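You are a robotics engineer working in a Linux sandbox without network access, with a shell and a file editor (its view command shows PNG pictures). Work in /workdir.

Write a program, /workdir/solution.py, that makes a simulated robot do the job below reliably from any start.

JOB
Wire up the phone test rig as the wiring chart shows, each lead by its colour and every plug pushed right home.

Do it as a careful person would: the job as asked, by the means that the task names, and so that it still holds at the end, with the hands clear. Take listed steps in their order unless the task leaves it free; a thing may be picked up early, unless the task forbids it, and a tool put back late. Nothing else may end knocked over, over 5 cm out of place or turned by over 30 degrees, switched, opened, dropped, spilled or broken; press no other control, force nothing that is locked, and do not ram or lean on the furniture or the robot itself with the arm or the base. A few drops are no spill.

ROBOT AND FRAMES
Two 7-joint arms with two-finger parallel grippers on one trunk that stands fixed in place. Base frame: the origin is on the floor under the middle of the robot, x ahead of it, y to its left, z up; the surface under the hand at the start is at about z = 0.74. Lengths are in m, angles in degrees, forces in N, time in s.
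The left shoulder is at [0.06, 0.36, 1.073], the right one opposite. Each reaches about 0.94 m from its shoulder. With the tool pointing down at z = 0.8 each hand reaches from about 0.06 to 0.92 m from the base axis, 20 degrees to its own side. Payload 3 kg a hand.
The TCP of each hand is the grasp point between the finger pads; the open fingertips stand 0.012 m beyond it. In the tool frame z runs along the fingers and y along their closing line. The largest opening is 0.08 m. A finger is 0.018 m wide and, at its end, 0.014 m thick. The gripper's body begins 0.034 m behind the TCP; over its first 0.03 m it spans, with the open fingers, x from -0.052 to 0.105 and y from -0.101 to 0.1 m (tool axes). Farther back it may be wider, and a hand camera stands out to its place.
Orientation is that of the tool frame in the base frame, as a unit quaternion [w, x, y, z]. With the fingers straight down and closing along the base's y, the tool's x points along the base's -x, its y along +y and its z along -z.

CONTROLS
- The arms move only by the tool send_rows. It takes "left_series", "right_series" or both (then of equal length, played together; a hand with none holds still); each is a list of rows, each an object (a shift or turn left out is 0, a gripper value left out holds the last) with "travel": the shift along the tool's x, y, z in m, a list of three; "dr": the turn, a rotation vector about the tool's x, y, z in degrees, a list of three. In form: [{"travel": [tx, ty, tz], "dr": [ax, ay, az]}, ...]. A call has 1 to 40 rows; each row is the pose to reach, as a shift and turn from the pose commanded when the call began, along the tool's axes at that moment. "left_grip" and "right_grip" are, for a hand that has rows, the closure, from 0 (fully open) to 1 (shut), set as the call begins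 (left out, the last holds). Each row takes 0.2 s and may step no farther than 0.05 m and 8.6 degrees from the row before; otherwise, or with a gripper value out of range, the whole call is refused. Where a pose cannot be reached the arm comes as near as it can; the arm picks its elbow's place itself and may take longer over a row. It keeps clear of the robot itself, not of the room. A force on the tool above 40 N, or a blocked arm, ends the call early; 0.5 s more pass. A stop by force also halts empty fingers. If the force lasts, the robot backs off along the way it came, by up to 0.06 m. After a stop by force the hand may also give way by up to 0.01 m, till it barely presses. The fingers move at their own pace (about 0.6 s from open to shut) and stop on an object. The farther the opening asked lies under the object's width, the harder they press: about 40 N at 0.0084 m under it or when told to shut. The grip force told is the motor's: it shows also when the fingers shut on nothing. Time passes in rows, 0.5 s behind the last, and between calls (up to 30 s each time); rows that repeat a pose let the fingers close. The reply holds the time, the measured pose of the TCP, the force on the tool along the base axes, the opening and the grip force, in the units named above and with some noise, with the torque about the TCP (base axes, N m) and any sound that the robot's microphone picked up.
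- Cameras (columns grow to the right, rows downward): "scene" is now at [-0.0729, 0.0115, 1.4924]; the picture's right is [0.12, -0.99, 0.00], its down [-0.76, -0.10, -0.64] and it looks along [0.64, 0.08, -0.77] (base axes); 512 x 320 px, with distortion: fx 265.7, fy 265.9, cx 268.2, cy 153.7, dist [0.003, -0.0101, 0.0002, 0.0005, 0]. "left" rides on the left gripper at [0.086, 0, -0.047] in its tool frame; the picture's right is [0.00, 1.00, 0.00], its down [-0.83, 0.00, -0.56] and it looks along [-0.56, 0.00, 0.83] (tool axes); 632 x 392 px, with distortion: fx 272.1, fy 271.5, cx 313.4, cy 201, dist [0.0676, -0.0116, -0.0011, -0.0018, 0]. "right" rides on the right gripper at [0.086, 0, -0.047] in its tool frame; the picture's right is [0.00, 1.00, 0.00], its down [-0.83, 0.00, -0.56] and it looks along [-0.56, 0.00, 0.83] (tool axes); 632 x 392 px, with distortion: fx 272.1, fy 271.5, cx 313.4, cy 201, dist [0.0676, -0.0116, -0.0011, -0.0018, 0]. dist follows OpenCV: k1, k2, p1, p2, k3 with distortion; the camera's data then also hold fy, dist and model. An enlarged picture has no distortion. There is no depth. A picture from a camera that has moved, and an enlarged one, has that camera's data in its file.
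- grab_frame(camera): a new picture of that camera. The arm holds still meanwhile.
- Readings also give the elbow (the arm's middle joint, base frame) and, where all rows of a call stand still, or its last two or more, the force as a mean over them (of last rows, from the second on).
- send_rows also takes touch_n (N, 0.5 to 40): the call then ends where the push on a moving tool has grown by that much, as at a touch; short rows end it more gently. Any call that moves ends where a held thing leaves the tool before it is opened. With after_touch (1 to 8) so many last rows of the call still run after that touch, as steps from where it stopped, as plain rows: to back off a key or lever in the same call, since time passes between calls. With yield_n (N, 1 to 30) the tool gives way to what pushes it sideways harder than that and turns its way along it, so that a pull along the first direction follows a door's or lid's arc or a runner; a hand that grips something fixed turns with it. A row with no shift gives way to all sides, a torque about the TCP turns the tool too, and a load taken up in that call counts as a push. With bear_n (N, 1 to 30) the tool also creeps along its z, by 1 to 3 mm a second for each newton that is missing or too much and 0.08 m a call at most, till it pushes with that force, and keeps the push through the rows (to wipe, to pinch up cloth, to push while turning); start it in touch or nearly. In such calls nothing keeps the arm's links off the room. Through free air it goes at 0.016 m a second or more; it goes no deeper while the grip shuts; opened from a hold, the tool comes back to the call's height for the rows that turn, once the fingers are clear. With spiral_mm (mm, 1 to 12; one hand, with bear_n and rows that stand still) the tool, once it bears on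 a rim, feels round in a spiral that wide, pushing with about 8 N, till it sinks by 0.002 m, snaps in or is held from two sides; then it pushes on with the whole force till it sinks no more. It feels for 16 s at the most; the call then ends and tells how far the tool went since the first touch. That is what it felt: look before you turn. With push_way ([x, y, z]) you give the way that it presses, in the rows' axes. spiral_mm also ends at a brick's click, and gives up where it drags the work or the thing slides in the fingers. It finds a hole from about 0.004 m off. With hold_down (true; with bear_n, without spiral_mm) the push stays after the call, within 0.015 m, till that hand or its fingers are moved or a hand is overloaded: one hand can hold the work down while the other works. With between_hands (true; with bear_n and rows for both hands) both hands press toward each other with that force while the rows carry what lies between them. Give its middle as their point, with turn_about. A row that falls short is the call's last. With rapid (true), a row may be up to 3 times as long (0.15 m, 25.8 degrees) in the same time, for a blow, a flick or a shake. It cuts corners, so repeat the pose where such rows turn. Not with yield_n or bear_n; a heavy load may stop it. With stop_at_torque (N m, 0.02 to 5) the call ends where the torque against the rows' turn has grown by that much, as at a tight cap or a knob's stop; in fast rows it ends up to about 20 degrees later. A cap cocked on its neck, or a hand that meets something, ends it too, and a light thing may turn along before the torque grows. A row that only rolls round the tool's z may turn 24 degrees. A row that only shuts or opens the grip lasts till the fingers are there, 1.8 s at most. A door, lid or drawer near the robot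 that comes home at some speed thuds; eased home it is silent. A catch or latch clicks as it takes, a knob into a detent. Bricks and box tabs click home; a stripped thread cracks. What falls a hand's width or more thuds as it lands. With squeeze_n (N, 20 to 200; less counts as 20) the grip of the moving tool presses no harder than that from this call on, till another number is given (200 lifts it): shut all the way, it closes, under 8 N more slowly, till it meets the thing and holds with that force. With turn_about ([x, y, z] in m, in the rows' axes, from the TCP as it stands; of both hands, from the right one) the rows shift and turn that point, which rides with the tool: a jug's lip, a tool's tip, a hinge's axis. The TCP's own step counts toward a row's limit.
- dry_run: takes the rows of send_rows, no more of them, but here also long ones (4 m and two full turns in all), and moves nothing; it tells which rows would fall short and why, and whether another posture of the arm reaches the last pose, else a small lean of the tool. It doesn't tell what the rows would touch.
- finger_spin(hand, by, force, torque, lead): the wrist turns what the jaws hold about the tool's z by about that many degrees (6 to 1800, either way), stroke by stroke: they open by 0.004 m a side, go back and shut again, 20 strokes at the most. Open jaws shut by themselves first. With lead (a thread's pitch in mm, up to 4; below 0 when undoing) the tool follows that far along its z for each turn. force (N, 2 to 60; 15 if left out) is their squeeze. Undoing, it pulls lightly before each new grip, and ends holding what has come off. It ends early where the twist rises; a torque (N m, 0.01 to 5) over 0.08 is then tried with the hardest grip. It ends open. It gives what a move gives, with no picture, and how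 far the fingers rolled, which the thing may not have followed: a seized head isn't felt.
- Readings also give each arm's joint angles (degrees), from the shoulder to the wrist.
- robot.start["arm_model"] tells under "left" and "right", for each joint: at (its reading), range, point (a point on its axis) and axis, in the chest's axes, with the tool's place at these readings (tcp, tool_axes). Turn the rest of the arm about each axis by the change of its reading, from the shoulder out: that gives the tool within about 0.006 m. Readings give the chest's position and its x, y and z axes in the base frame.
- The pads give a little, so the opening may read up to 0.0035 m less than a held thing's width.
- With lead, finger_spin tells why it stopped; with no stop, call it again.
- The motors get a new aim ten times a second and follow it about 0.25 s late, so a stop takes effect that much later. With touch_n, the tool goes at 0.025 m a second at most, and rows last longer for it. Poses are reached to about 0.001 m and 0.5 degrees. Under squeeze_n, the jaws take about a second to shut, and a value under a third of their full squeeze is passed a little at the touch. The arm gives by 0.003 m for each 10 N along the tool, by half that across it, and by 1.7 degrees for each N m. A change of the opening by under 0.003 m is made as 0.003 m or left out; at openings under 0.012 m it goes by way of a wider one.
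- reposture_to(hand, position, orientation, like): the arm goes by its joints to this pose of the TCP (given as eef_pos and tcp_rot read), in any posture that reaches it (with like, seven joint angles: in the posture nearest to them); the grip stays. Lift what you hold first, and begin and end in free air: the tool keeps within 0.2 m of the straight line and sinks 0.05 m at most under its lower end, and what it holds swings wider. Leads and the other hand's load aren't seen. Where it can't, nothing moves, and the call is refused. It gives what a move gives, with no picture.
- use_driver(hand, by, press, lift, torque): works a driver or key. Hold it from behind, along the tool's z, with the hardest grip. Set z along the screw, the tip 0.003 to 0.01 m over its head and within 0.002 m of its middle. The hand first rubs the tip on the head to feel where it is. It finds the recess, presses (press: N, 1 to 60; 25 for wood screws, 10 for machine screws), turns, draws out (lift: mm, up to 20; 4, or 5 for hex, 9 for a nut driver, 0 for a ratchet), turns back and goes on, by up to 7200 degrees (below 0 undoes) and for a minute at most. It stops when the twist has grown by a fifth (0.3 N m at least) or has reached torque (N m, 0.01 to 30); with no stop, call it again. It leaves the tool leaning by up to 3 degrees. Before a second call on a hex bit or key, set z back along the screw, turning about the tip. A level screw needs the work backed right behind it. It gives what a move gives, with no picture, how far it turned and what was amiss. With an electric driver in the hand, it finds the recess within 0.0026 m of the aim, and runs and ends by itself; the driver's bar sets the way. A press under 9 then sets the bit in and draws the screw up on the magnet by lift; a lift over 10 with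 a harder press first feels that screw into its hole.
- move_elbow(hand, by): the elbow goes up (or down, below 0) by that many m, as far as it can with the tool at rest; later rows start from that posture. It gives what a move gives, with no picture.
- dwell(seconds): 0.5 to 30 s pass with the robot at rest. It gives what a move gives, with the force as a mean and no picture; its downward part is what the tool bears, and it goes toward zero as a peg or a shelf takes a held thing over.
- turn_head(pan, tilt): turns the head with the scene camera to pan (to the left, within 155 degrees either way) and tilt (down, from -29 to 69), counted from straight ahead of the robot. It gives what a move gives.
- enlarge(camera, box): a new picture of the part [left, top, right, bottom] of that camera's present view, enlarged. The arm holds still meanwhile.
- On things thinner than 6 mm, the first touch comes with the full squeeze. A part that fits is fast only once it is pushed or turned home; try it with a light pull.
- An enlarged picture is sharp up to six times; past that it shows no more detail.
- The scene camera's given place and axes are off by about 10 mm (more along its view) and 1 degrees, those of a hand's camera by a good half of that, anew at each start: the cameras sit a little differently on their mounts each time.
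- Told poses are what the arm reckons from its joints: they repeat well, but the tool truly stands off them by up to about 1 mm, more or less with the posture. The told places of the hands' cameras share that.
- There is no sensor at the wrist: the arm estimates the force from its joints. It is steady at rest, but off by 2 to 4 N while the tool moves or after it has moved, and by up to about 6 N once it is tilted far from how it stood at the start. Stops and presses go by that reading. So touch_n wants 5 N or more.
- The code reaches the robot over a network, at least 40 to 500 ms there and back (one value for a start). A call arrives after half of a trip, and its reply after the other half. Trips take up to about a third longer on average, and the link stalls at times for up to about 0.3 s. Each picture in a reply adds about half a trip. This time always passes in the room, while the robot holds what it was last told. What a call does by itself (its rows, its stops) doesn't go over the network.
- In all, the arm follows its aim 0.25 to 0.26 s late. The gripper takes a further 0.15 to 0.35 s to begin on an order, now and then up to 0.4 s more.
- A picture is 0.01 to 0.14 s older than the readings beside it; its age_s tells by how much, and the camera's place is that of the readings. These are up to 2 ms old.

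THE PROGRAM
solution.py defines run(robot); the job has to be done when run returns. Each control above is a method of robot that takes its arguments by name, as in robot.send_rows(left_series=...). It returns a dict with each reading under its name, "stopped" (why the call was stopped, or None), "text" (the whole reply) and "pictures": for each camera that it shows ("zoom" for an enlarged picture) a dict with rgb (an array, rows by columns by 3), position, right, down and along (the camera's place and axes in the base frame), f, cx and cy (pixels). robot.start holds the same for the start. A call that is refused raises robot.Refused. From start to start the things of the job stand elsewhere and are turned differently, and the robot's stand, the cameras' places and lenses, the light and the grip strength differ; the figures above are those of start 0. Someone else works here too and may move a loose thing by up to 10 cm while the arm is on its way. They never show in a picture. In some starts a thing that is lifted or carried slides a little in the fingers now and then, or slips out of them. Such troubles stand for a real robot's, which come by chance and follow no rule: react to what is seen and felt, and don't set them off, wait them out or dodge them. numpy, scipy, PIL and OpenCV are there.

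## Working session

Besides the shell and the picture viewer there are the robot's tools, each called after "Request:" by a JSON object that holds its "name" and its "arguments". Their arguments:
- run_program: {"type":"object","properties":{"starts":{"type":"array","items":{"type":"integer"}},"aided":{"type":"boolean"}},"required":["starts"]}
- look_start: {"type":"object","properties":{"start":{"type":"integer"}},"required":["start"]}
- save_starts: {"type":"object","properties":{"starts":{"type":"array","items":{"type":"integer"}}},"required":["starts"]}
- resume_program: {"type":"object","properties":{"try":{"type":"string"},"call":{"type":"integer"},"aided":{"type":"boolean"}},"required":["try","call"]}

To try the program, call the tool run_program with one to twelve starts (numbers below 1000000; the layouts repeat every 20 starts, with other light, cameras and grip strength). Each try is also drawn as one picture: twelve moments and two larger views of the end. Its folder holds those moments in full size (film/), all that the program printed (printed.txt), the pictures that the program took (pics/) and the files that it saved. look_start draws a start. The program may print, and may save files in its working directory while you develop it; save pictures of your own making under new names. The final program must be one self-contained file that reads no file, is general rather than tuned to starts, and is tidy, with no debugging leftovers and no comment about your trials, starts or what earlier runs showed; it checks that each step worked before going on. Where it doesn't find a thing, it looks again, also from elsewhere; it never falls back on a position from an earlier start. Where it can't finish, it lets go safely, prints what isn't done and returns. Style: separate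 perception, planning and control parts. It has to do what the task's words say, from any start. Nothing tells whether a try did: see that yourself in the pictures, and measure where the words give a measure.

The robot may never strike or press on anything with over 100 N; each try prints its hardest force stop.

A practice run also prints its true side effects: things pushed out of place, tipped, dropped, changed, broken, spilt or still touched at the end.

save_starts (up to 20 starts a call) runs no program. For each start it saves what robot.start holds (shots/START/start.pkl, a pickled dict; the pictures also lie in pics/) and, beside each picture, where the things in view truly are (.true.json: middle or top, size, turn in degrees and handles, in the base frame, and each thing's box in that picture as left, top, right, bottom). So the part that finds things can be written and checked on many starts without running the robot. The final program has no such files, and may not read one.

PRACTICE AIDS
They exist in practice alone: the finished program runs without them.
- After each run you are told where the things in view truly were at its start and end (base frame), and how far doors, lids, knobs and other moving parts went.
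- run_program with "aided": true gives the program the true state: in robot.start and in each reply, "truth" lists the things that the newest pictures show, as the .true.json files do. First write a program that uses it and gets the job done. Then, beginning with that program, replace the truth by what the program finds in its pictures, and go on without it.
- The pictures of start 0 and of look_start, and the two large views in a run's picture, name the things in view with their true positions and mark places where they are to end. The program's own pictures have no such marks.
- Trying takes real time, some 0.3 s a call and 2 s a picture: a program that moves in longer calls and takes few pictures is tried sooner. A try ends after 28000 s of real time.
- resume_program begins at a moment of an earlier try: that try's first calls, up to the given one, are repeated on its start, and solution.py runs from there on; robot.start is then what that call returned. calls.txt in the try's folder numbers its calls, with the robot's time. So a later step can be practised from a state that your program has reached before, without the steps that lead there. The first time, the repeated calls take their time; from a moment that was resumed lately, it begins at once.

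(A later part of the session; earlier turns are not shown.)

```bash
cd /workdir && sed -n 1,520p solution.py
```

```text
"""Wires up the phone test rig as its wiring chart shows.

The program reads the chart, calibrates each hand's camera on the rig's sockets, and then plugs in one
end of a lead after the other: find it, take it, measure it in the fingers, aim it, push it home.
"""
from collections import namedtuple

import cv2
import numpy as np
from scipy import ndimage
from scipy.optimize import least_squares, linear_sum_assignment
from scipy.spatial.transform import Rotation

# ======================================================================
# The shapes of the things
# ======================================================================

TABLE_Z = 0.74
SOCKET_HEIGHT = 0.0355
METER_HEIGHT = 0.078

# The sockets from left to right, as on the chart; the offset is along the row from the meter's middle.
Socket = namedtuple("Socket", "name kind offset hand")
SOCKETS = [
    Socket("blue phone", "phone", 0.2982, "left"),
    Socket("supply USB", "usb", 0.2176, "left"),
    Socket("supply OUT+", "banana", 0.1658, "left"),
    Socket("supply OUT-", "banana", 0.124, "left"),
    Socket("meter IN+", "banana", 0.0603, "left"),
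    Socket("meter IN-", "banana", 0.0223, "left"),
    Socket("meter USB A", "usb", -0.020, "right"),
    Socket("meter USB B", "usb", -0.060, "right"),
    Socket("red phone", "phone", -0.1488, "right"),
    Socket("red phone jack", "audio", -0.1756, "right"),
    Socket("speaker AUX", "audio", -0.2405, "right"),
    Socket("speaker DC", "power", -0.2825, "right"),
]

# The lines drawn round a socket: (radius,) or (half width, half height).
SOCKET_OUTLINES = {
    "phone": [(0.0053, 0.0023)],
    "usb": [(0.0072, 0.00335)],
    "banana": [(0.0029,), (0.008,)],
    "audio": [(0.0025,)],
    "power": [(0.0035,)],
}

# The devices: right side and left side from the meter's middle, and height.
DEVICES = [(0.256, 0.338, 0.046), (0.098, 0.245, 0.099), (-0.085, 0.080, 0.080),
           (-0.190, -0.107, 0.045), (-0.304, -0.215, 0.106)]

# A plug's body, and the length of the metal tip before it. A plug's place is the middle of its body's front.
Shape = namedtuple("Shape", "length width height tip")
SHAPES = {
    "phone": Shape(0.0258, 0.0129, 0.008, 0.0067),
    "usb": Shape(0.0277, 0.0159, 0.009, 0.0092),
    "banana": Shape(0.030, 0.0108, 0.0108, 0.015),
    "audio": Shape(0.028, 0.0108, 0.0108, 0.014),
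    "power": Shape(0.027, 0.0108, 0.0108, 0.0095),
}
BOOT_LENGTH = 0.009
CABLE_WIDTH, CABLE_LENGTH = 0.004, 0.35

# The slope at which a cable comes down from its socket.
CABLE_DROOP = 0.2

# The leads' colours as log(red / green), log(blue / green); white and black have no tint.
TINTS = {"blue": (-0.34, 0.40), "red": (1.0, -0.08), "yellow": (0.2, -1.2), "green": (-0.7, -0.62)}
COLOURS = [*TINTS, "white", "black"]
MAT_TINT = (-0.03, 0.05)


# ======================================================================
# Geometry
# ======================================================================

TOOL_DOWN = np.diag([-1.0, 1.0, -1.0])
EX, EY, EZ = np.eye(3)


class Pose(namedtuple("Pose", "position rotation")):
    """A frame in the room."""

    def place(self, points):
        return self.position + np.asarray(points) @ self.rotation.T

    def local(self, points):
        return (np.asarray(points) - self.position) @ self.rotation

    def shifted(self, shift):
        return Pose(self.position + shift, self.rotation)

    def turn_to(self, other):
        """The rotation vector to the other pose, in this one's axes and in degrees."""
        return Rotation.from_matrix(self.rotation.T @ other.rotation).as_rotvec(degrees=True)

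    def path_to(self, goals, step=0.045, angle=8.0):
        """Poses in even steps from this one, by way of the goals, to the last of them."""
        path = []
        for start, goal in zip([self, *goals], goals):
            shift, twist = goal.position - start.position, start.turn_to(goal)
            count = max(1, int(np.ceil(max(np.linalg.norm(shift) / step, np.linalg.norm(twist) / angle))))
            path += [Pose(start.position + part * shift, start.rotation @ turn(np.radians(part * twist)))
                     for part in np.arange(1, count + 1) / count]
        return path


def attitude(yaw=0.0, lean=0.0, roll=0.0):
    """Tool frame with the fingers down, leaning ahead by `lean` towards the heading `yaw`."""
    return Rotation.from_euler("ZYX", [yaw, -lean, roll], degrees=True).as_matrix() @ TOOL_DOWN


def heading(yaw):
    return np.stack([np.cos(np.radians(yaw)), np.sin(np.radians(yaw)), 0.0 * yaw], -1)


def yaw_of(way):
    return np.degrees(np.arctan2(way[1], way[0]))


def turn(vector):
    return Rotation.from_rotvec(vector).as_matrix()


def unit(v):
    return v / (np.linalg.norm(v, axis=-1, keepdims=True) + 1e-12)


def wrap(angle):
    return (angle + 180.0) % 360.0 - 180.0


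class View:
    """A picture with its camera, corrected by `mount` (shift and turn in the camera's axes)."""

    def __init__(self, picture, mount=None):
        self.picture = picture
        self.rgb = picture["rgb"]
        self.size = np.array(self.rgb.shape[1::-1])
        self.axes = np.array([picture["right"], picture["down"], picture["along"]], float).T
        self.position = np.array(picture["position"], float)
        if mount is not None:
            self.position = self.position + self.axes @ mount[:3]
            self.axes = self.axes @ turn(mount[3:])
        self.focal = np.array([picture["f"], picture.get("fy", picture["f"])], float)
        self.centre = np.array([picture["cx"], picture["cy"]], float)
        self.dist = np.array(picture.get("dist", np.zeros(5)), float)
        self.hidden = np.zeros(self.rgb.shape[:2], np.uint8)

    def hide(self, *solids):
        """Leaves out what these convex things, given by their corners, cover."""
        for corners in solids:
            cv2.fillConvexPoly(self.hidden, cv2.convexHull(np.rint(self.project(corners)).astype(np.int32)), 1)
        return self

    def project(self, points):
        local = (np.asarray(points) - self.position) @ self.axes
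        depth = np.maximum(local[..., 2], 1e-3)
        x, y = local[..., 0] / depth, local[..., 1] / depth
        if self.dist.any():
            k1, k2, p1, p2, k3 = self.dist
            r2 = np.minimum(x * x + y * y, 3.0)
            radial = 1 + r2 * (k1 + r2 * (k2 + r2 * k3))
            x, y = (x * radial + 2 * p1 * x * y + p2 * (r2 + 2 * x * x),
                    y * radial + p1 * (r2 + 2 * y * y) + 2 * p2 * x * y)
        return np.stack([x, y], -1) * self.focal + self.centre

    def shows(self, points, margin=0):
        pixels = self.project(points)
        inside = ((pixels >= margin) & (pixels <= self.size - 1 - margin)).all(-1)
        column, row = np.moveaxis(np.clip(pixels, 0, self.size - 1).astype(int), -1, 0)
        return inside & (self.hidden[row, column] == 0)

    def rays(self, pixels):
        matrix = np.array([[self.focal[0], 0, self.centre[0]], [0, self.focal[1], self.centre[1]], [0, 0, 1]])
        flat = cv2.undistortPoints(np.array(pixels, float).reshape(-1, 1, 2), matrix, self.dist).reshape(-1, 2)
        return np.c_[flat, np.ones(len(flat))] @ self.axes.T

    def on_plane(self, pixels, axis, value):
        rays = self.rays(pixels)
        return self.position + rays * ((value - self.position[axis]) / rays[:, axis:axis + 1])

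    def sample(self, points):
        """The picture's colours at a two-dimensional grid of points in the room."""
        pixels = self.project(points).astype(np.float32)
        return cv2.remap(self.rgb, pixels[..., 0], pixels[..., 1], cv2.INTER_CUBIC, borderMode=cv2.BORDER_REPLICATE)

    def box_round(self, point, zoom):
        half = self.size / zoom / 2
        middle = np.clip(self.project(point), half, self.size - half)
        return [int(round(v)) for v in (*(middle - half), *(middle + half))]


def grid(origin, down, right, rows, columns):
    """Points of a plane, `origin` in the middle, for View.sample."""
    i, j = np.mgrid[-rows:rows + 1, -columns:columns + 1]
    return origin + i[..., None] * down + j[..., None] * right


def box_points(low, high, spacing=1.0):
    """Points on the faces of a box, no farther apart than `spacing`."""
    axes = [np.linspace(a, b, int(np.ceil(abs(b - a) / spacing)) + 1) for a, b in zip(low, high)]
    points = np.stack(np.meshgrid(*axes), -1).reshape(-1, 3)
    return points[(np.isclose(points, low) | np.isclose(points, high)).any(1)]


def finger_boxes(opening, margin=0.0):
    """Opposite corners of the two fingers' ends, in the tool's axes."""
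    return [((-0.009 - margin, side * (opening / 2 - margin), -0.034),
             (0.009 + margin, side * (opening / 2 + 0.014 + margin), 0.011 + margin)) for side in (1, -1)]

# ======================================================================
# Perception: the rig and its sockets
# ======================================================================

def find_meter(view):
    """Rough middle of the meter's socket row from its orange lid, or None."""
    step = 0.002
    points = grid(np.array([0.70, 0.0, TABLE_Z + METER_HEIGHT]), -step * EX, -step * EY, 150, 300)
    hsv = cv2.cvtColor(view.sample(points), cv2.COLOR_RGB2HSV)
    orange = (hsv[..., 0] > 6) & (hsv[..., 0] < 19) & (hsv[..., 1] > 170) & (hsv[..., 2] > 80)
    mask = (orange & view.shows(points)).astype(np.uint8)
    for operation in (cv2.MORPH_CLOSE, cv2.MORPH_OPEN):
        mask = cv2.morphologyEx(mask, operation, np.ones((7, 7)))
    count, labels, stats, _ = cv2.connectedComponentsWithStats(mask)
    for k in sorted(range(1, count), key=lambda k: -stats[k, 4]):
        if 0.14 < stats[k, 2] * step < 0.21 and 0.06 < stats[k, 3] * step < 0.13:
            lid = points[labels == k]
            middle = (lid.min(0) + lid.max(0)) / 2
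            return np.array([middle[0] - 0.045, middle[1], TABLE_Z + SOCKET_HEIGHT])
    return None


def line_strength(rgb, step):
    """Stands out where a thin, light grey line is drawn on a dark or coloured face."""
    grey = np.log(rgb.min(2).astype(np.float32) + 25)
    return cv2.GaussianBlur(grey, (0, 0), 0.0002 / step) - cv2.GaussianBlur(grey, (0, 0), 0.0009 / step)


def socket_template(kind, step, blur):
    shapes = SOCKET_OUTLINES[kind]
    rows, columns = (int((shapes[-1][k] + 0.0015) / step) for k in (-1, 0))
    z, y = np.mgrid[-rows:rows + 1, -columns:columns + 1] * step
    drawn = np.zeros(z.shape, np.float32)
    for shape in shapes:
        off = np.hypot(y, z) - shape[0] if len(shape) == 1 else np.maximum(abs(y) - shape[0], abs(z) - shape[1])
        drawn += np.exp(-0.5 * (off / blur) ** 2)
    return drawn - cv2.GaussianBlur(drawn, (0, 0), 0.0009 / step, borderType=cv2.BORDER_CONSTANT)


def best_match(scores):
    """Row and column of the highest score, from the middle and to part of a pixel, and that score."""
    i, j = np.unravel_index(np.argmax(scores), scores.shape)
    if not (0 < i < scores.shape[0] - 1 and 0 < j < scores.shape[1] - 1):
        return 0.0, 0.0, 0.0

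    def vertex(a, b, c):
        return 0.5 * (a - c) / (a - 2 * b + c - 1e-9)

    return (i + vertex(*scores[i - 1:i + 2, j]) - scores.shape[0] // 2,
            j + vertex(*scores[i, j - 1:j + 2]) - scores.shape[1] // 2, float(scores[i, j]))


def socket_scores(view, place, kind, reach, step, blur):
    """How well the socket's outline matches at each shift within `reach` of `place`."""
    template = socket_template(kind, step, blur)
    extra = int(reach / step)
    points = grid(place, -step * EZ, -step * EY, template.shape[0] // 2 + extra, template.shape[1] // 2 + extra)
    lines = line_strength(view.sample(points), step) * view.shows(points)
    scores = cv2.matchTemplate(lines.astype(np.float32) + 1e-4 * np.cos(np.arange(lines.shape[1], dtype=np.float32)),
                               template, cv2.TM_CCOEFF_NORMED)
    return np.nan_to_num(scores)


def find_socket(view, place, kind, reach=0.0025, whole=True):
    """Where the socket shows on the face through `place`, whole or at least in part, or None."""
    step = 0.00015
    i, j, score = best_match(socket_scores(view, place, kind, reach, step, 0.0004))
    found = place - step * (i * EZ + j * EY)
    if not whole:
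        return found if score > 0.35 else None
    wide, high = SOCKET_OUTLINES[kind][-1][0], SOCKET_OUTLINES[kind][-1][-1]
    corners = grid(found, (high + 0.001) * EZ, (wide + 0.001) * EY, 1, 1)
    return found if score > 0.55 and view.shows(corners).all() else None


def find_socket_row(view, middle, reach):
    """Where the middle of the meter's socket row seems to be in this view, or None."""
    step, best, found = 0.0004, 2.0, None
    for dx in np.arange(-reach, reach, 0.003):
        total = 0.0
        for socket in SOCKETS:
            place = middle + [dx, socket.offset, 0]
            if view.shows(place, -30):
                scores = socket_scores(view, place, socket.kind, reach, step, 0.0006)
                total = total + cv2.GaussianBlur(cv2.dilate(np.maximum(scores, 0), np.ones((5, 5))), (0, 0), 1.0)
        if np.ndim(total):
            i, j, score = best_match(total)
            if score > best:
                best, found = score, middle + [dx, -j * step, -i * step]
    return found


def adjust_bundle(pictures, sightings, places):
    """Camera mount and place of the row of sockets that agree best with the sightings (picture, socket, pixel)."""
    which, socket, pixels = (np.array(column) for column in zip(*sightings))

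    def unpack(v):
        return v[:6], places + v[6:9] + np.cross(v[9:], places - places.mean(0))

    def misfit(v):
        mount, moved = unpack(v)
        seen = np.array([View(p, mount).project(moved) for p in pictures])[which, socket]
        return np.r_[(seen - pixels).ravel() / 0.3, v[:3] / 0.008, v[3:6] / 0.015, v[9:] / [0.002, 0.002, 0.005]]

    start = least_squares(misfit, np.zeros(12), x_scale=0.001, max_nfev=10).x
    fit = least_squares(misfit, start, loss="cauchy", f_scale=2.0, x_scale=0.001, max_nfev=20)
    errors = np.linalg.norm(fit.fun[:pixels.size].reshape(-1, 2), axis=1) * 0.3
    return (*unpack(fit.x), errors)


def calibrate(pictures, middle):
    """From one hand's pictures of the sockets: its camera's mount and the sockets' places, or None."""
    offsets = np.array([[0, socket.offset, 0] for socket in SOCKETS])
    guesses, reach = [], 0.05
    for picture in pictures:
        row = find_socket_row(View(picture), middle, reach)
        guesses.append(None if row is None else row + offsets)
        if row is not None:
            middle, reach = row, 0.024
    mount, places = None, middle + offsets
    for _ in range(2):
        sightings = []
        for n, (picture, guess) in enumerate(zip(pictures, guesses)):
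            view = View(picture, mount)
            for k, socket in enumerate(SOCKETS):
                if guess is not None and view.shows(guess[k]):
                    found = find_socket(view, guess[k], socket.kind)
                    if found is not None:
                        sightings.append((n, k, view.project(found)))
        if len({s[0] for s in sightings}) < 4:
            return None
        mount, places, errors = adjust_bundle(pictures, sightings, places.mean(0) + offsets - offsets.mean(0))
        guesses = [places] * len(pictures)
    return (mount, places) if (errors < 1.0).sum() >= 16 and np.median(errors) < 0.6 else None

# ======================================================================
# Perception: the wiring chart
# ======================================================================

CHART_UP = np.array([np.sin(np.radians(22)), 0.0, np.cos(np.radians(22))])


def chart_place(meter):
    """About where the chart's drawing stands behind the rig."""
    return np.array([meter[0] + 0.28, meter[1], TABLE_Z + 0.16])


def largest_blob(mask):
    """Middle column, lowest row, width and height of the largest solid patch, or None."""
    solid = cv2.morphologyEx(cv2.morphologyEx(mask.astype(np.uint8), cv2.MORPH_CLOSE, np.ones((7, 3))),
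                             cv2.MORPH_OPEN, np.ones((13, 25)))
    count, labels, stats, _ = cv2.connectedComponentsWithStats(solid)
    if count < 2:
        return None
    best = 1 + stats[1:, 4].argmax()
    left, top, width, height = stats[best, :4]
    foot = np.nonzero(labels[top + height - 13:top + height] == best)[1]
    return np.array([foot.mean(), top + height, width, height])


def read_chart(view, meter):
    """The colour of the wire that the chart draws to each socket, or None where it can't be read."""
    step = 0.001
    points = grid(chart_place(meter), -step * CHART_UP, -step * EY, 170, 340)
    rgb = view.sample(points)
    tint = tint_of(rgb)
    paper = lightness_of(rgb) > np.percentile(lightness_of(rgb), 85)
    tint -= np.median(tint[paper], 0)
    above_rig = view.shows(points)
    above_rig[250:] = False
    blue, red = (largest_blob((likeness(tint, colour) > 0.55) & above_rig) for colour in ("blue", "red"))
    if blue is None or red is None or not 4.5 < (red[0] - blue[0]) / blue[2] < 6.5:
        return None

    # The drawing is to scale: the two phones' boxes stand over their sockets.
    along = (red[:2] - blue[:2]) / (SOCKETS[0].offset - SOCKETS[8].offset)
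    down = np.array([-along[1], along[0]])
    shares = []
    for socket in SOCKETS:
        wire = grid(blue[:2] + (SOCKETS[0].offset - socket.offset) * along + 0.025 * down, 0.002 * down, 0.001 * along, 6, 9)
        across = cv2.remap(rgb, *np.moveaxis(wire.astype(np.float32), -1, 0), cv2.INTER_LINEAR).mean(0)
        across = ndimage.uniform_filter1d(across, 4, axis=0)
        wire_tint = tint_of(across) - np.median(tint_of(rgb)[paper], 0)
        share = {colour: min(likeness(wire_tint, colour).max(), 1.0) for colour in TINTS}
        darkness = np.log((across.max() + 8) / (across.max(1).min() + 8))
        plain = 1 - max(share.values()) / 0.7
        share["black"], share["white"] = min(darkness, plain), min(1.2 - darkness, plain)
        shares.append([share[colour] for colour in COLOURS])

    # Each lead has two ends.
    ends = np.repeat(shares, 2, axis=1)
    sockets, picks = linear_sum_assignment(-ends)
    return [COLOURS[pick // 2] for pick in picks] if ends[sockets, picks].min() > 0.25 else None

# ======================================================================
# Perception: the leads and their plugs
# ======================================================================

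Plug = namedtuple("Plug", "colour kind front yaw score")
TRACE_STEP = 0.004


def tint_of(rgb):
    logs = np.log(rgb.astype(np.float32) + 8)
    return logs[..., [0, 2]] - logs[..., 1:2]


def lightness_of(rgb):
    return np.log(rgb.astype(np.float32).mean(-1) + 8)


def likeness(tint, colour):
    """About 1 for the lead's own tint, 0 for grey, and less for other tints."""
    own = np.array(TINTS[colour], np.float32)
    return (tint @ own - 1.2 * abs(tint @ np.float32([own[1], -own[0]]))) / (own @ own)


def disc(radius):
    return cv2.getStructuringElement(cv2.MORPH_ELLIPSE, (2 * radius + 1, 2 * radius + 1))


class TableMap:
    """The table before the rig as seen from above, in cells of 1 mm, with a share of each lead's colour per cell."""

    STEP, DEPTH, HALF_WIDTH, HEIGHT = 0.001, 0.34, 0.33, TABLE_Z + 0.005

    def __init__(self, view, meter, closeups=()):
        rows, columns = int(self.DEPTH / 2 / self.STEP), int(self.HALF_WIDTH / self.STEP)
        middle = np.array([meter[0] + 0.004 - self.DEPTH / 2, view.position[1], self.HEIGHT])
        self.points = grid(middle, -self.STEP * EX, -self.STEP * EY, rows, columns)
        self.camera, self.rgb, self.seen = view.position, view.sample(self.points), view.shows(self.points)
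        for closeup in closeups:
            shown = closeup.shows(self.points, 2) & self.seen
            if shown.any():
                sharp = closeup.sample(self.points)[shown] + 1.0
                self.rgb[shown] = np.clip(sharp * np.median(self.rgb[shown] / sharp, 0), 0, 255)
        before, beside = meter[0] - self.points[..., 0], abs(self.points[..., 1] - meter[1])
        mat = self.seen & (before > 0.03) & (before < 0.25) & (beside < 0.28)
        tint = tint_of(self.rgb)
        tint -= np.median(tint[mat], 0) - np.float32(MAT_TINT)
        self.bulky = self._dark_patches(tint, mat, (before > 0.008) & (before < 0.265) & (beside > 0.36))
        self.shares = self._colour_shares(tint)
        self.busy, self.on_bench = np.max(list(self.shares.values()), 0) > 0.6, beside < 0.46

    def _dark_patches(self, tint, mat, beside_rig):
        """Boxes on the table round the large black things that stand beside the rig."""
        bright = self.rgb.max(2)
        plain = np.linalg.norm(cv2.blur(tint, (5, 5)), axis=-1) < 0.17
        dark = (bright < 0.52 * np.median(bright[mat])) & plain & self.seen & beside_rig
        labels, _ = ndimage.label(cv2.morphologyEx(dark.astype(np.uint8), cv2.MORPH_OPEN, np.ones((19, 19))))
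        patches = [self.points[window][labels[window] == n] for n, window in enumerate(ndimage.find_objects(labels), 1)]
        return [(patch.min(0), patch.max(0)) for patch in patches if len(patch) > 1000]

    def _colour_shares(self, tint):
        raw = {colour: likeness(tint, colour) for colour in TINTS}
        grey = cv2.cvtColor(self.rgb, cv2.COLOR_RGB2GRAY)
        ground = cv2.medianBlur(grey, 41) + 8.0
        coloured = 2 * np.maximum(np.linalg.norm(tint, axis=-1) - 0.2, 0)
        without_glints = cv2.morphologyEx(self.rgb.max(2), cv2.MORPH_OPEN, disc(3))
        without_lines = cv2.morphologyEx(grey, cv2.MORPH_OPEN, disc(1))
        raw["white"] = np.log((without_lines + 8.0) / ground) / 0.35 - coloured
        raw["black"] = np.log(ground / (without_glints + 8.0)) / 0.65 - coloured
        return {colour: (np.clip(1.5 * share - 0.25, 0, 1) * self.seen).astype(np.float32)
                for colour, share in raw.items()}

    def cells(self, points):
        """Row and column of points in the room."""
        return (self.points[0, 0, :2] - np.asarray(points)[..., :2]) / self.STEP

    def read(self, layer, points):
        return ndimage.map_coordinates(layer, np.moveaxis(self.cells(points), -1, 0), order=1)

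    def find_plugs(self, colour, kind):
        """What may be plugs of this colour and kind, the likeliest first."""
        shape, share = SHAPES[kind], self.shares[colour]
        thick = cv2.GaussianBlur(share, (0, 0), 0.004 / self.STEP)
        labels, _ = ndimage.label((thick > 0.45) & self.on_bench)
        template, plugs = plug_template(shape, self.STEP), []
        for number, window in enumerate(ndimage.find_objects(labels), 1):
            blob = self.points[window][labels[window] == number]
            if not 25 < len(blob) < 2500:
                continue
            reach = int(np.ptp(blob[:, :2], axis=0).max() / 2 / self.STEP) + 3
            for yaw in range(-180, 180, 6):
                ahead, left = heading(yaw), heading(yaw + 90)
                patch = grid(blob.mean(0), -self.STEP * ahead, -self.STEP * left,
                             template.shape[0] // 2 + reach, template.shape[1] // 2 + reach)
                scores = cv2.matchTemplate(self.read(share, patch), template, cv2.TM_CCORR)
                i, j, score = best_match(scores)
                front = blob.mean(0) + (shape.length / 2 - i * self.STEP) * ahead - j * self.STEP * left
                plugs.append(Plug(colour, kind, np.r_[front[:2], TABLE_Z + shape.height / 2], float(yaw), score))
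        return [self._weigh_cable(plug) for plug in distinct([plug for plug in plugs if plug.score > 0.4])]

    def _weigh_cable(self, plug):
        """A find is turned round where its cable leaves the other end, and counts for less where it has none."""
        turned = plug._replace(front=plug.front - SHAPES[plug.kind].length * heading(plug.yaw), yaw=wrap(plug.yaw + 180))
        behind, before = (min(len(self.trace_cable(way, 0.06)) / 12, 1.0) for way in (plug, turned))
        plug, cable = (turned, before) if before > behind + 0.3 else (plug, behind)
        return plug._replace(score=plug.score * (0.6 + 0.4 * cable))

    def _at_height(self, points, heights):
        """The points at these heights that the camera sees in line with the given ones."""
        rays = np.asarray(points) - self.camera
        return self.camera + rays * ((heights - self.camera[2]) / rays[..., 2])[..., None]

    def behind(self, points, width):
        """Which cells a band of this width along the points covers, as the camera sees it."""
        cells = np.rint(self.cells(self._at_height(points, self.HEIGHT))[:, ::-1]).astype(np.int32)
        return cv2.polylines(np.zeros(self.seen.shape, np.uint8), [cells], False, 1, round(width / self.STEP)) > 0
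```

```bash
cd /workdir && sed -n 520,830p solution.py
```

```text
        return cv2.polylines(np.zeros(self.seen.shape, np.uint8), [cells], False, 1, round(width / self.STEP)) > 0

    def trace_cable(self, plug, length=0.14):
        """Points on the map along the plug's cable, from its boot on. It runs on in arcs, also under other cables."""
        boot = plug.front - (SHAPES[plug.kind].length + BOOT_LENGTH) * heading(plug.yaw)
        own = self.shares[plug.colour]
        likely = cv2.GaussianBlur(np.maximum(own, 0.25 * self.busy.astype(np.float32)), (0, 0), 0.8)
        kinks, bends = np.mgrid[-15:16:3, -6:6.1:0.75].reshape(2, -1, 1)
        yaws, weights = kinks + bends * np.arange(13), np.linspace(0.11, 0.044, 13)
        path, yaw, sure = [self._at_height(boot, self.HEIGHT)], plug.yaw + 180, 1
        while len(path) * TRACE_STEP < length and len(path) < sure + 15:
            arcs = path[-1] + np.cumsum(TRACE_STEP / 2 * heading(yaw + yaws), axis=1)
            scores = self.read(likely, arcs) @ weights
            best = np.argmax(scores - (0.004 * abs(kinks[:, 0]) + 0.012 * abs(bends[:, 0])) * scores.max())
            if scores[best] < 0.1:
                break
            yaw += yaws[best, 2]
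            path.append(arcs[best, 1])
            if self.read(own, arcs[best, :3]).mean() > 0.4:
                sure = len(path)
        return np.array(path[:sure])

    def hanging_cable(self, plug):
        """Points in the air along the cable of a plug that is in its socket."""
        path = self.trace_cable(plug)
        unseen = path[-1] - TRACE_STEP * np.arange(1, 16 - len(path))[:, None] * EX
        path = np.vstack([path, unseen])
        return self._at_height(path, plug.front[2] - CABLE_DROOP * TRACE_STEP * np.arange(len(path)))

    def encloses(self, ends, plug):
        """Whether the plug lies inside the loop of the lead with these two ends."""
        loop = np.vstack([self.trace_cable(end, CABLE_LENGTH / 2) for end in ends])
        hull = cv2.convexHull(loop[:, :2].astype(np.float32))
        points = plug.front - np.array([[0.01], [0.03], [0.05]]) * heading(plug.yaw)
        return any(cv2.pointPolygonTest(hull, tuple(point[:2]), False) > 0 for point in points)

    def far_end(self, plug, kind):
        """About where the plug at the other end of this one's cable is, with a score of 0, or None."""
        path = self.trace_cable(plug, CABLE_LENGTH + 0.04)
        if len(path) * TRACE_STEP < 0.25:
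            return None
        boot, way = path[-10], unit(path[-10] - path[-14])
        front = boot + (SHAPES[kind].length + BOOT_LENGTH) * way
        return Plug(plug.colour, kind, np.r_[front[:2], TABLE_Z + SHAPES[kind].height / 2], yaw_of(way), 0.0)


def plug_template(shape, step):
    """Weights, round the body's middle and with the tip up, that sum to 1 over a plug with its cable."""
    back, side = np.mgrid[-36:37, -14:15] * step
    side, half = abs(side), shape.length / 2
    body = (abs(back) < half) & (side < shape.width / 2)
    cable = (back >= half) & (back < half + 0.016) & (side < 0.0025)
    around = ~body & (abs(back) < half + 0.004) & (side < shape.width / 2 + 0.004) & ~((back > 0) & (side < 0.004))
    beside = (back > half + 0.002) & (back < half + 0.016) & (side > 0.005) & (side < 0.009)
    before = (back < -half - 0.003) & (back > -half - shape.tip - 0.008) & (side < 0.003)
    parts = ((body, 0.75), (cable, 0.25), (around, -0.6), (beside, -0.2), (before, -0.15))
    return sum(part * weight / part.sum() for part, weight in parts).astype(np.float32)


def middle_of(plug):
    return plug.front - SHAPES[plug.kind].length / 2 * heading(plug.yaw)


def overlaps(plug, other):
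    gap = (middle_of(plug) - middle_of(other)) @ turn(np.radians(other.yaw) * EZ)
    return abs(gap[0]) < 0.022 and abs(gap[1]) < 0.009


def distinct(plugs):
    """The best of each group of finds that lie in the same place."""
    kept = []
    for plug in sorted(plugs, key=lambda plug: -plug.score):
        if not any(overlaps(plug, other) for other in kept):
            kept.append(plug)
    return kept


def body_points(shape):
    """Points whose hull is the plug's body, in its own axes: x ahead, z up, the front at 0."""
    angles = np.radians(np.arange(0, 360, 10))
    ring, edge = np.c_[np.cos(angles), np.sin(angles)], 0.0015
    if shape.width == shape.height:
        radius = shape.width / 2
        sections = [(0.0, radius * ring), (0.0008 - shape.length, radius * ring), (-shape.length, (radius - 0.0008) * ring)]
    else:
        core = np.sign(ring + 1e-9) * [shape.width / 2 - edge, shape.height / 2 - edge]
        sections = [(x, core + edge * np.cos(angle) * ring) for angle in np.radians([0, 30, 60, 90])
                    for x in (edge * (np.sin(angle) - 1), edge * (1 - np.sin(angle)) - shape.length)]
    return np.vstack([np.c_[np.full(len(section), x), section] for x, section in sections])


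def outline(view, points, count=90):
    """The silhouette of the points' hull, evenly spaced: mixing weights for the points, and outward normals."""
    pixels = view.project(points)
    hull = cv2.convexHull(pixels.astype(np.float32), returnPoints=False).ravel()
    sides = pixels[np.roll(hull, -1)] - pixels[hull]
    lengths = np.linalg.norm(sides, axis=1) + 1e-9
    ends = np.cumsum(lengths)
    at = (np.arange(count) + 0.5) / count * ends[-1]
    side = np.searchsorted(ends, at)
    part = 1 - (ends[side] - at) / lengths[side]
    weights = np.zeros((count, len(points)))
    weights[np.arange(count), hull[side]] = 1 - part
    weights[np.arange(count), np.roll(hull, -1)[side]] = part
    normals = unit(sides[side] @ [[0, -1], [1, 0]])
    return weights, normals * np.sign((normals * (weights @ pixels - pixels.mean(0))).sum())


class OutlineFit:
    """Fits the silhouette of a plug's body to the edges of a picture."""

    def __init__(self, view, colour, points, dark_ground=False):
        self.view, self.points = view, points
        light = lightness_of(view.rgb)
        if colour in TINTS:
            own = np.array(TINTS[colour], np.float32)
            signed, either_way = tint_of(view.rgb) @ own / (own @ own) / 0.3, light / 1.2
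        elif colour == "white":
            signed, either_way = light / 0.25, light / 1.2
        else:
            signed, either_way = (0 * light, light / 0.2) if dark_ground else (-light / 0.3, light / 1.2)
        self.layers = cv2.GaussianBlur(np.dstack([signed, either_way]), (0, 0), 0.8)

    def _edges(self, pixels, normals, reach):
        """Edge strength from 0 to 1 along each normal, in steps of half a pixel."""
        along = np.arange(-2 * reach - 4, 2 * reach + 5) / 2
        at = (pixels[:, None] + normals[:, None] * along[:, None]).astype(np.float32)
        values = cv2.remap(self.layers, at[..., 0], at[..., 1], cv2.INTER_LINEAR, borderMode=cv2.BORDER_REPLICATE)
        fall = values[:, :-8] - values[:, 8:]
        strength = np.maximum(fall[..., 0], 0) + abs(fall[..., 1])
        peak = np.maximum(ndimage.maximum_filter1d(strength, 13, axis=1), 1.0)
        return strength / peak

    def run(self, place, start, spread, steps=11):
        """The values within `spread` of `start` for which `place(points, values)` fits best, and how well (0 to 1)."""
        values, spread, quality = np.array(start, float), np.array(spread, float), 0.0
        lattice = np.stack(np.meshgrid(*[np.linspace(-1, 1, steps)] * len(values)), -1).reshape(-1, len(values))
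        for shrink in (1.0, 0.5, 0.25, 0.12, 0.05):
            weights, normals = outline(self.view, place(self.points, values))
            rim = weights @ self.points
            pixels = self.view.project(place(rim, values))
            moves = np.array([((self.view.project(place(rim, values + 0.01 * shift)) - pixels) * normals).sum(1) * 100
                              for shift in np.diag(spread * shrink)])
            reach = int(abs(moves).sum(0).max()) + 2
            edges = self._edges(pixels, normals, reach)
            edges = ndimage.gaussian_filter1d(edges, max(1.0, 2 * np.abs(moves).max(0).mean() / steps), axis=1)
            index = np.rint(2 * (lattice @ moves + reach)).astype(int)
            scores = edges[np.arange(len(rim)), index].mean(1) - 0.004 * (lattice ** 2).sum(1)
            values += lattice[scores.argmax()] * spread * shrink
            quality = float(scores.max())
        return values, quality


def refit_plug(view, plug):
    """The level plug's place as this closer picture shows it, with the fit's quality as its score."""
    shape, middle = SHAPES[plug.kind], middle_of(plug)

    def place(points, values):
        return middle + [*values[:2], 0] + (points + shape.length / 2 * EX) @ turn(np.radians(values[2]) * EZ).T

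    fit = OutlineFit(view, plug.colour, body_points(shape))
    values, quality = fit.run(place, [0, 0, plug.yaw], [0.008, 0.008, 12], steps=27)
    return plug._replace(front=place(np.zeros(3), values), yaw=wrap(values[2]), score=quality)


def fit_as(view, plug, kind):
    """The plug on the table, taken to be of this kind."""
    return refit_plug(view, plug._replace(kind=kind, front=np.r_[plug.front[:2], TABLE_Z + SHAPES[kind].height / 2]))


def match_ends(finds, places):
    """Shares out a lead's plugs, each fitted once for each socket at these places. Yields a socket's index and its plug.

    The wider shape is favoured, as a narrower one also fits a part of it. Like plugs keep their order from left to right.
    """
    costs = [[5 * (fit.front[1] - place[1]) ** 2 - fit.score - 20 * SHAPES[fit.kind].width for fit, place in zip(fits, places)]
             for fits in finds]
    for find, socket in zip(*linear_sum_assignment(np.reshape(costs, (-1, len(places))))):
        if finds[find][socket].score > 0.5:
            yield socket, finds[find][socket]


def measure_seat(view, colour, kind, place):
    """How far the plug stands out of its socket, or None if it isn't there."""
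    fit = OutlineFit(view, colour, body_points(SHAPES[kind]))
    shift, quality = fit.run(lambda points, values: place + points + [*values, 0], [-0.004, 0], [0.007, 0.002], steps=29)
    return -shift[0] if quality > 0.4 else None


# How a plug sits in the fingers: its front in the tool's axes, and the tool's lean at which it is level.
Hold = namedtuple("Hold", "front lean")


def held_frame(tool, hold):
    return Pose(tool.place(hold.front), tool.rotation @ attitude(0, hold.lean).T)


def measure_hold(view, tool, colour, kind, hold):
    """How the plug sits in the fingers, from its rear face and its top front edge, or None."""
    shape, frame = SHAPES[kind], held_frame(tool, hold)
    points, back = body_points(shape), shape.length * EX
    fit = OutlineFit(view, colour, points[points[:, 0] < 0.002 - shape.length], dark_ground=True)
    shift, quality = fit.run(lambda rim, values: frame.place(rim + values), np.zeros(3), [0.006, 0.002, 0.005], steps=25)

    # The face's size tells little about its distance; its direction is what counts.
    camera, rear = frame.local(view.position), shift - back
    slid = shift[0] - np.clip(shift[0] / 2, -0.0015, 0.0015)
    rear = camera + (rear - camera) * (slid - back[0] - camera[0]) / (rear[0] - camera[0])
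    rear_top = view.project(frame.place(fit.points + shift))

    up = unit(view.project(frame.place(0.001 * EZ)) - view.project(frame.position))
    colours = cv2.GaussianBlur(np.log(view.rgb.astype(np.float32) + 12), (0, 0), 1.0)
    own = np.median(np.log(view.sample(frame.place(0.8 * (fit.points + back) + shift - back)[None])[0] + 12.0), 0)
    pitches, scores = np.arange(-12, 12.1, 0.25), []
    for pitch in pitches:
        front = frame.place(rear + (points[points[:, 0] > -0.002] + back) @ turn(-np.radians(pitch) * EY).T)
        weights, normals = outline(view, front)
        top = normals @ up > 0.75
        pixels, normals = view.project(weights[top] @ front), normals[top]
        inner, outer = (cv2.remap(colours, *(pixels + way * normals).T[:, None].astype(np.float32), cv2.INTER_LINEAR)[0]
                        for way in (-1.5, 1.5))
        clear = (pixels @ up).max() > (rear_top @ up).max() + 5
        alike = ((inner - own).std(1) < max(0.5 * own.std(), 0.1)) & ((inner - own).mean(1) > -0.5)
        scores.append((np.tanh(np.linalg.norm(inner - outer, axis=1) / 0.5) * alike).mean() * clear)

    # Seen straight from behind, the front edge is hidden, and a faint match tells nothing.
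    evidence = np.where(np.array(scores) > 0.2, scores, 0.0)
    pitch = pitches[((evidence + 0.2) * np.exp(-0.5 * (pitches / 8) ** 2)).argmax()]
    if quality < 0.4 + 20 * abs(rear[2]):
        return None
    return Hold(tool.local(frame.place(rear + turn(-np.radians(pitch) * EY) @ back)), hold.lean - pitch)

# ======================================================================
# Planning: the arm's posture
# ======================================================================

class Kinematics:
    """Foresees how an arm's joints move as its tool follows a path."""

    def __init__(self, start, side):
        model = start["arm_model"][side]
        self.chest = Pose(np.array(start["chest position"]), np.array(start["chest axes"]).T)
        self.rest, self.limits = np.array(model["at"]), np.array(model["range"]).T
        self.points, self.axes = np.array(model["point"]), unit(np.array(model["axis"]))
        self.tool = Pose(np.array(model["tcp"]), Rotation.from_matrix(np.array(model["tool_axes"]).T).as_matrix())
        self.outward = 1 if side == "left" else -1

    def forward(self, joints):
        """The tool's pose, how it moves with each joint, and the joints' places."""
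        frame, points, axes = self.chest, [], []
        for point, axis, swing in zip(self.points, self.axes, turn(np.radians(joints - self.rest)[:, None] * self.axes)):
            points.append(frame.place(point))
            axes.append(frame.rotation @ axis)
            frame = Pose(frame.place(point - swing @ point), frame.rotation @ swing)
        tool = Pose(frame.place(self.tool.position), frame.rotation @ self.tool.rotation)
        return tool, np.c_[np.cross(axes, tool.position - points), axes].T, np.array(points)

    def swivel(self, points):
        """How far the elbow is swung outward from straight up, in degrees."""
        reach, upper_arm = unit(points[4] - points[0]), points[3] - points[0]
        up = unit(EZ - reach[2] * reach)
        return np.degrees(np.arctan2(self.outward * upper_arm @ np.cross(up, reach), upper_arm @ up))

    def follow(self, joints, path):
        """The joints at the path's end, and the least room, in degrees, that they have on the way."""
        room = np.inf
        for pose in path:
            for _ in range(2):
                tool, moves, points = self.forward(joints)
                miss = np.r_[pose.position - tool.position, tool.rotation @ np.radians(tool.turn_to(pose))]
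                joints = joints + np.degrees(moves.T @ np.linalg.solve(moves @ moves.T + 1e-4 * np.eye(6), miss))
            swivel, agility = self.swivel(points), np.linalg.svd(moves, compute_uv=False)[-1]
            room = min(room, *(joints - self.limits[0]), *(self.limits[1] - joints),
                       swivel + 60, 120 - swivel, 400 * (agility - 0.05))
        return joints, room

    def plain_posture(self, pose):
        """The joint angles with which the tool gets to the pose straight from where it started."""
        return self.follow(self.rest, self.forward(self.rest)[0].path_to([pose]))[0]

    def postures(self, joints):
        """Other joint angles for the same pose of the tool, with the elbow swung further and further either way."""
        pose, found = self.forward(joints)[0], []
        for way in (1, -1):
            swung, idle = self.plain_posture(pose), way * np.eye(7)[2]
            for _ in range(8):
                found.append(swung)
                for _ in range(3):
                    free = np.linalg.svd(self.forward(swung)[1])[2][-1]
                    idle = free * np.sign(free @ idle)
                    swung, _ = self.follow(swung + 9 * idle, [pose])
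        return found[1:]

    def best_posture(self, joints, goals):
        """The joint angles from which the tool best sets out for the goals, or None if they are out of reach."""
        path = self.forward(joints)[0].path_to(goals)
        best, most = joints, self.follow(joints, path)[1] + 5
        if most < 25:
            for other in self.postures(joints):
                room = self.follow(other, path)[1]
                if room > most:
                    best, most = other, room
        return best if most > 2 else None

# ======================================================================
# Planning: the order of the plugs
# ======================================================================

def curve(*handles):
    """Points of the Bézier curve with these handles, seen from above."""
    part, points = np.linspace(0, 1, 40)[:, None], [np.asarray(handle)[None, :2] for handle in handles]
```

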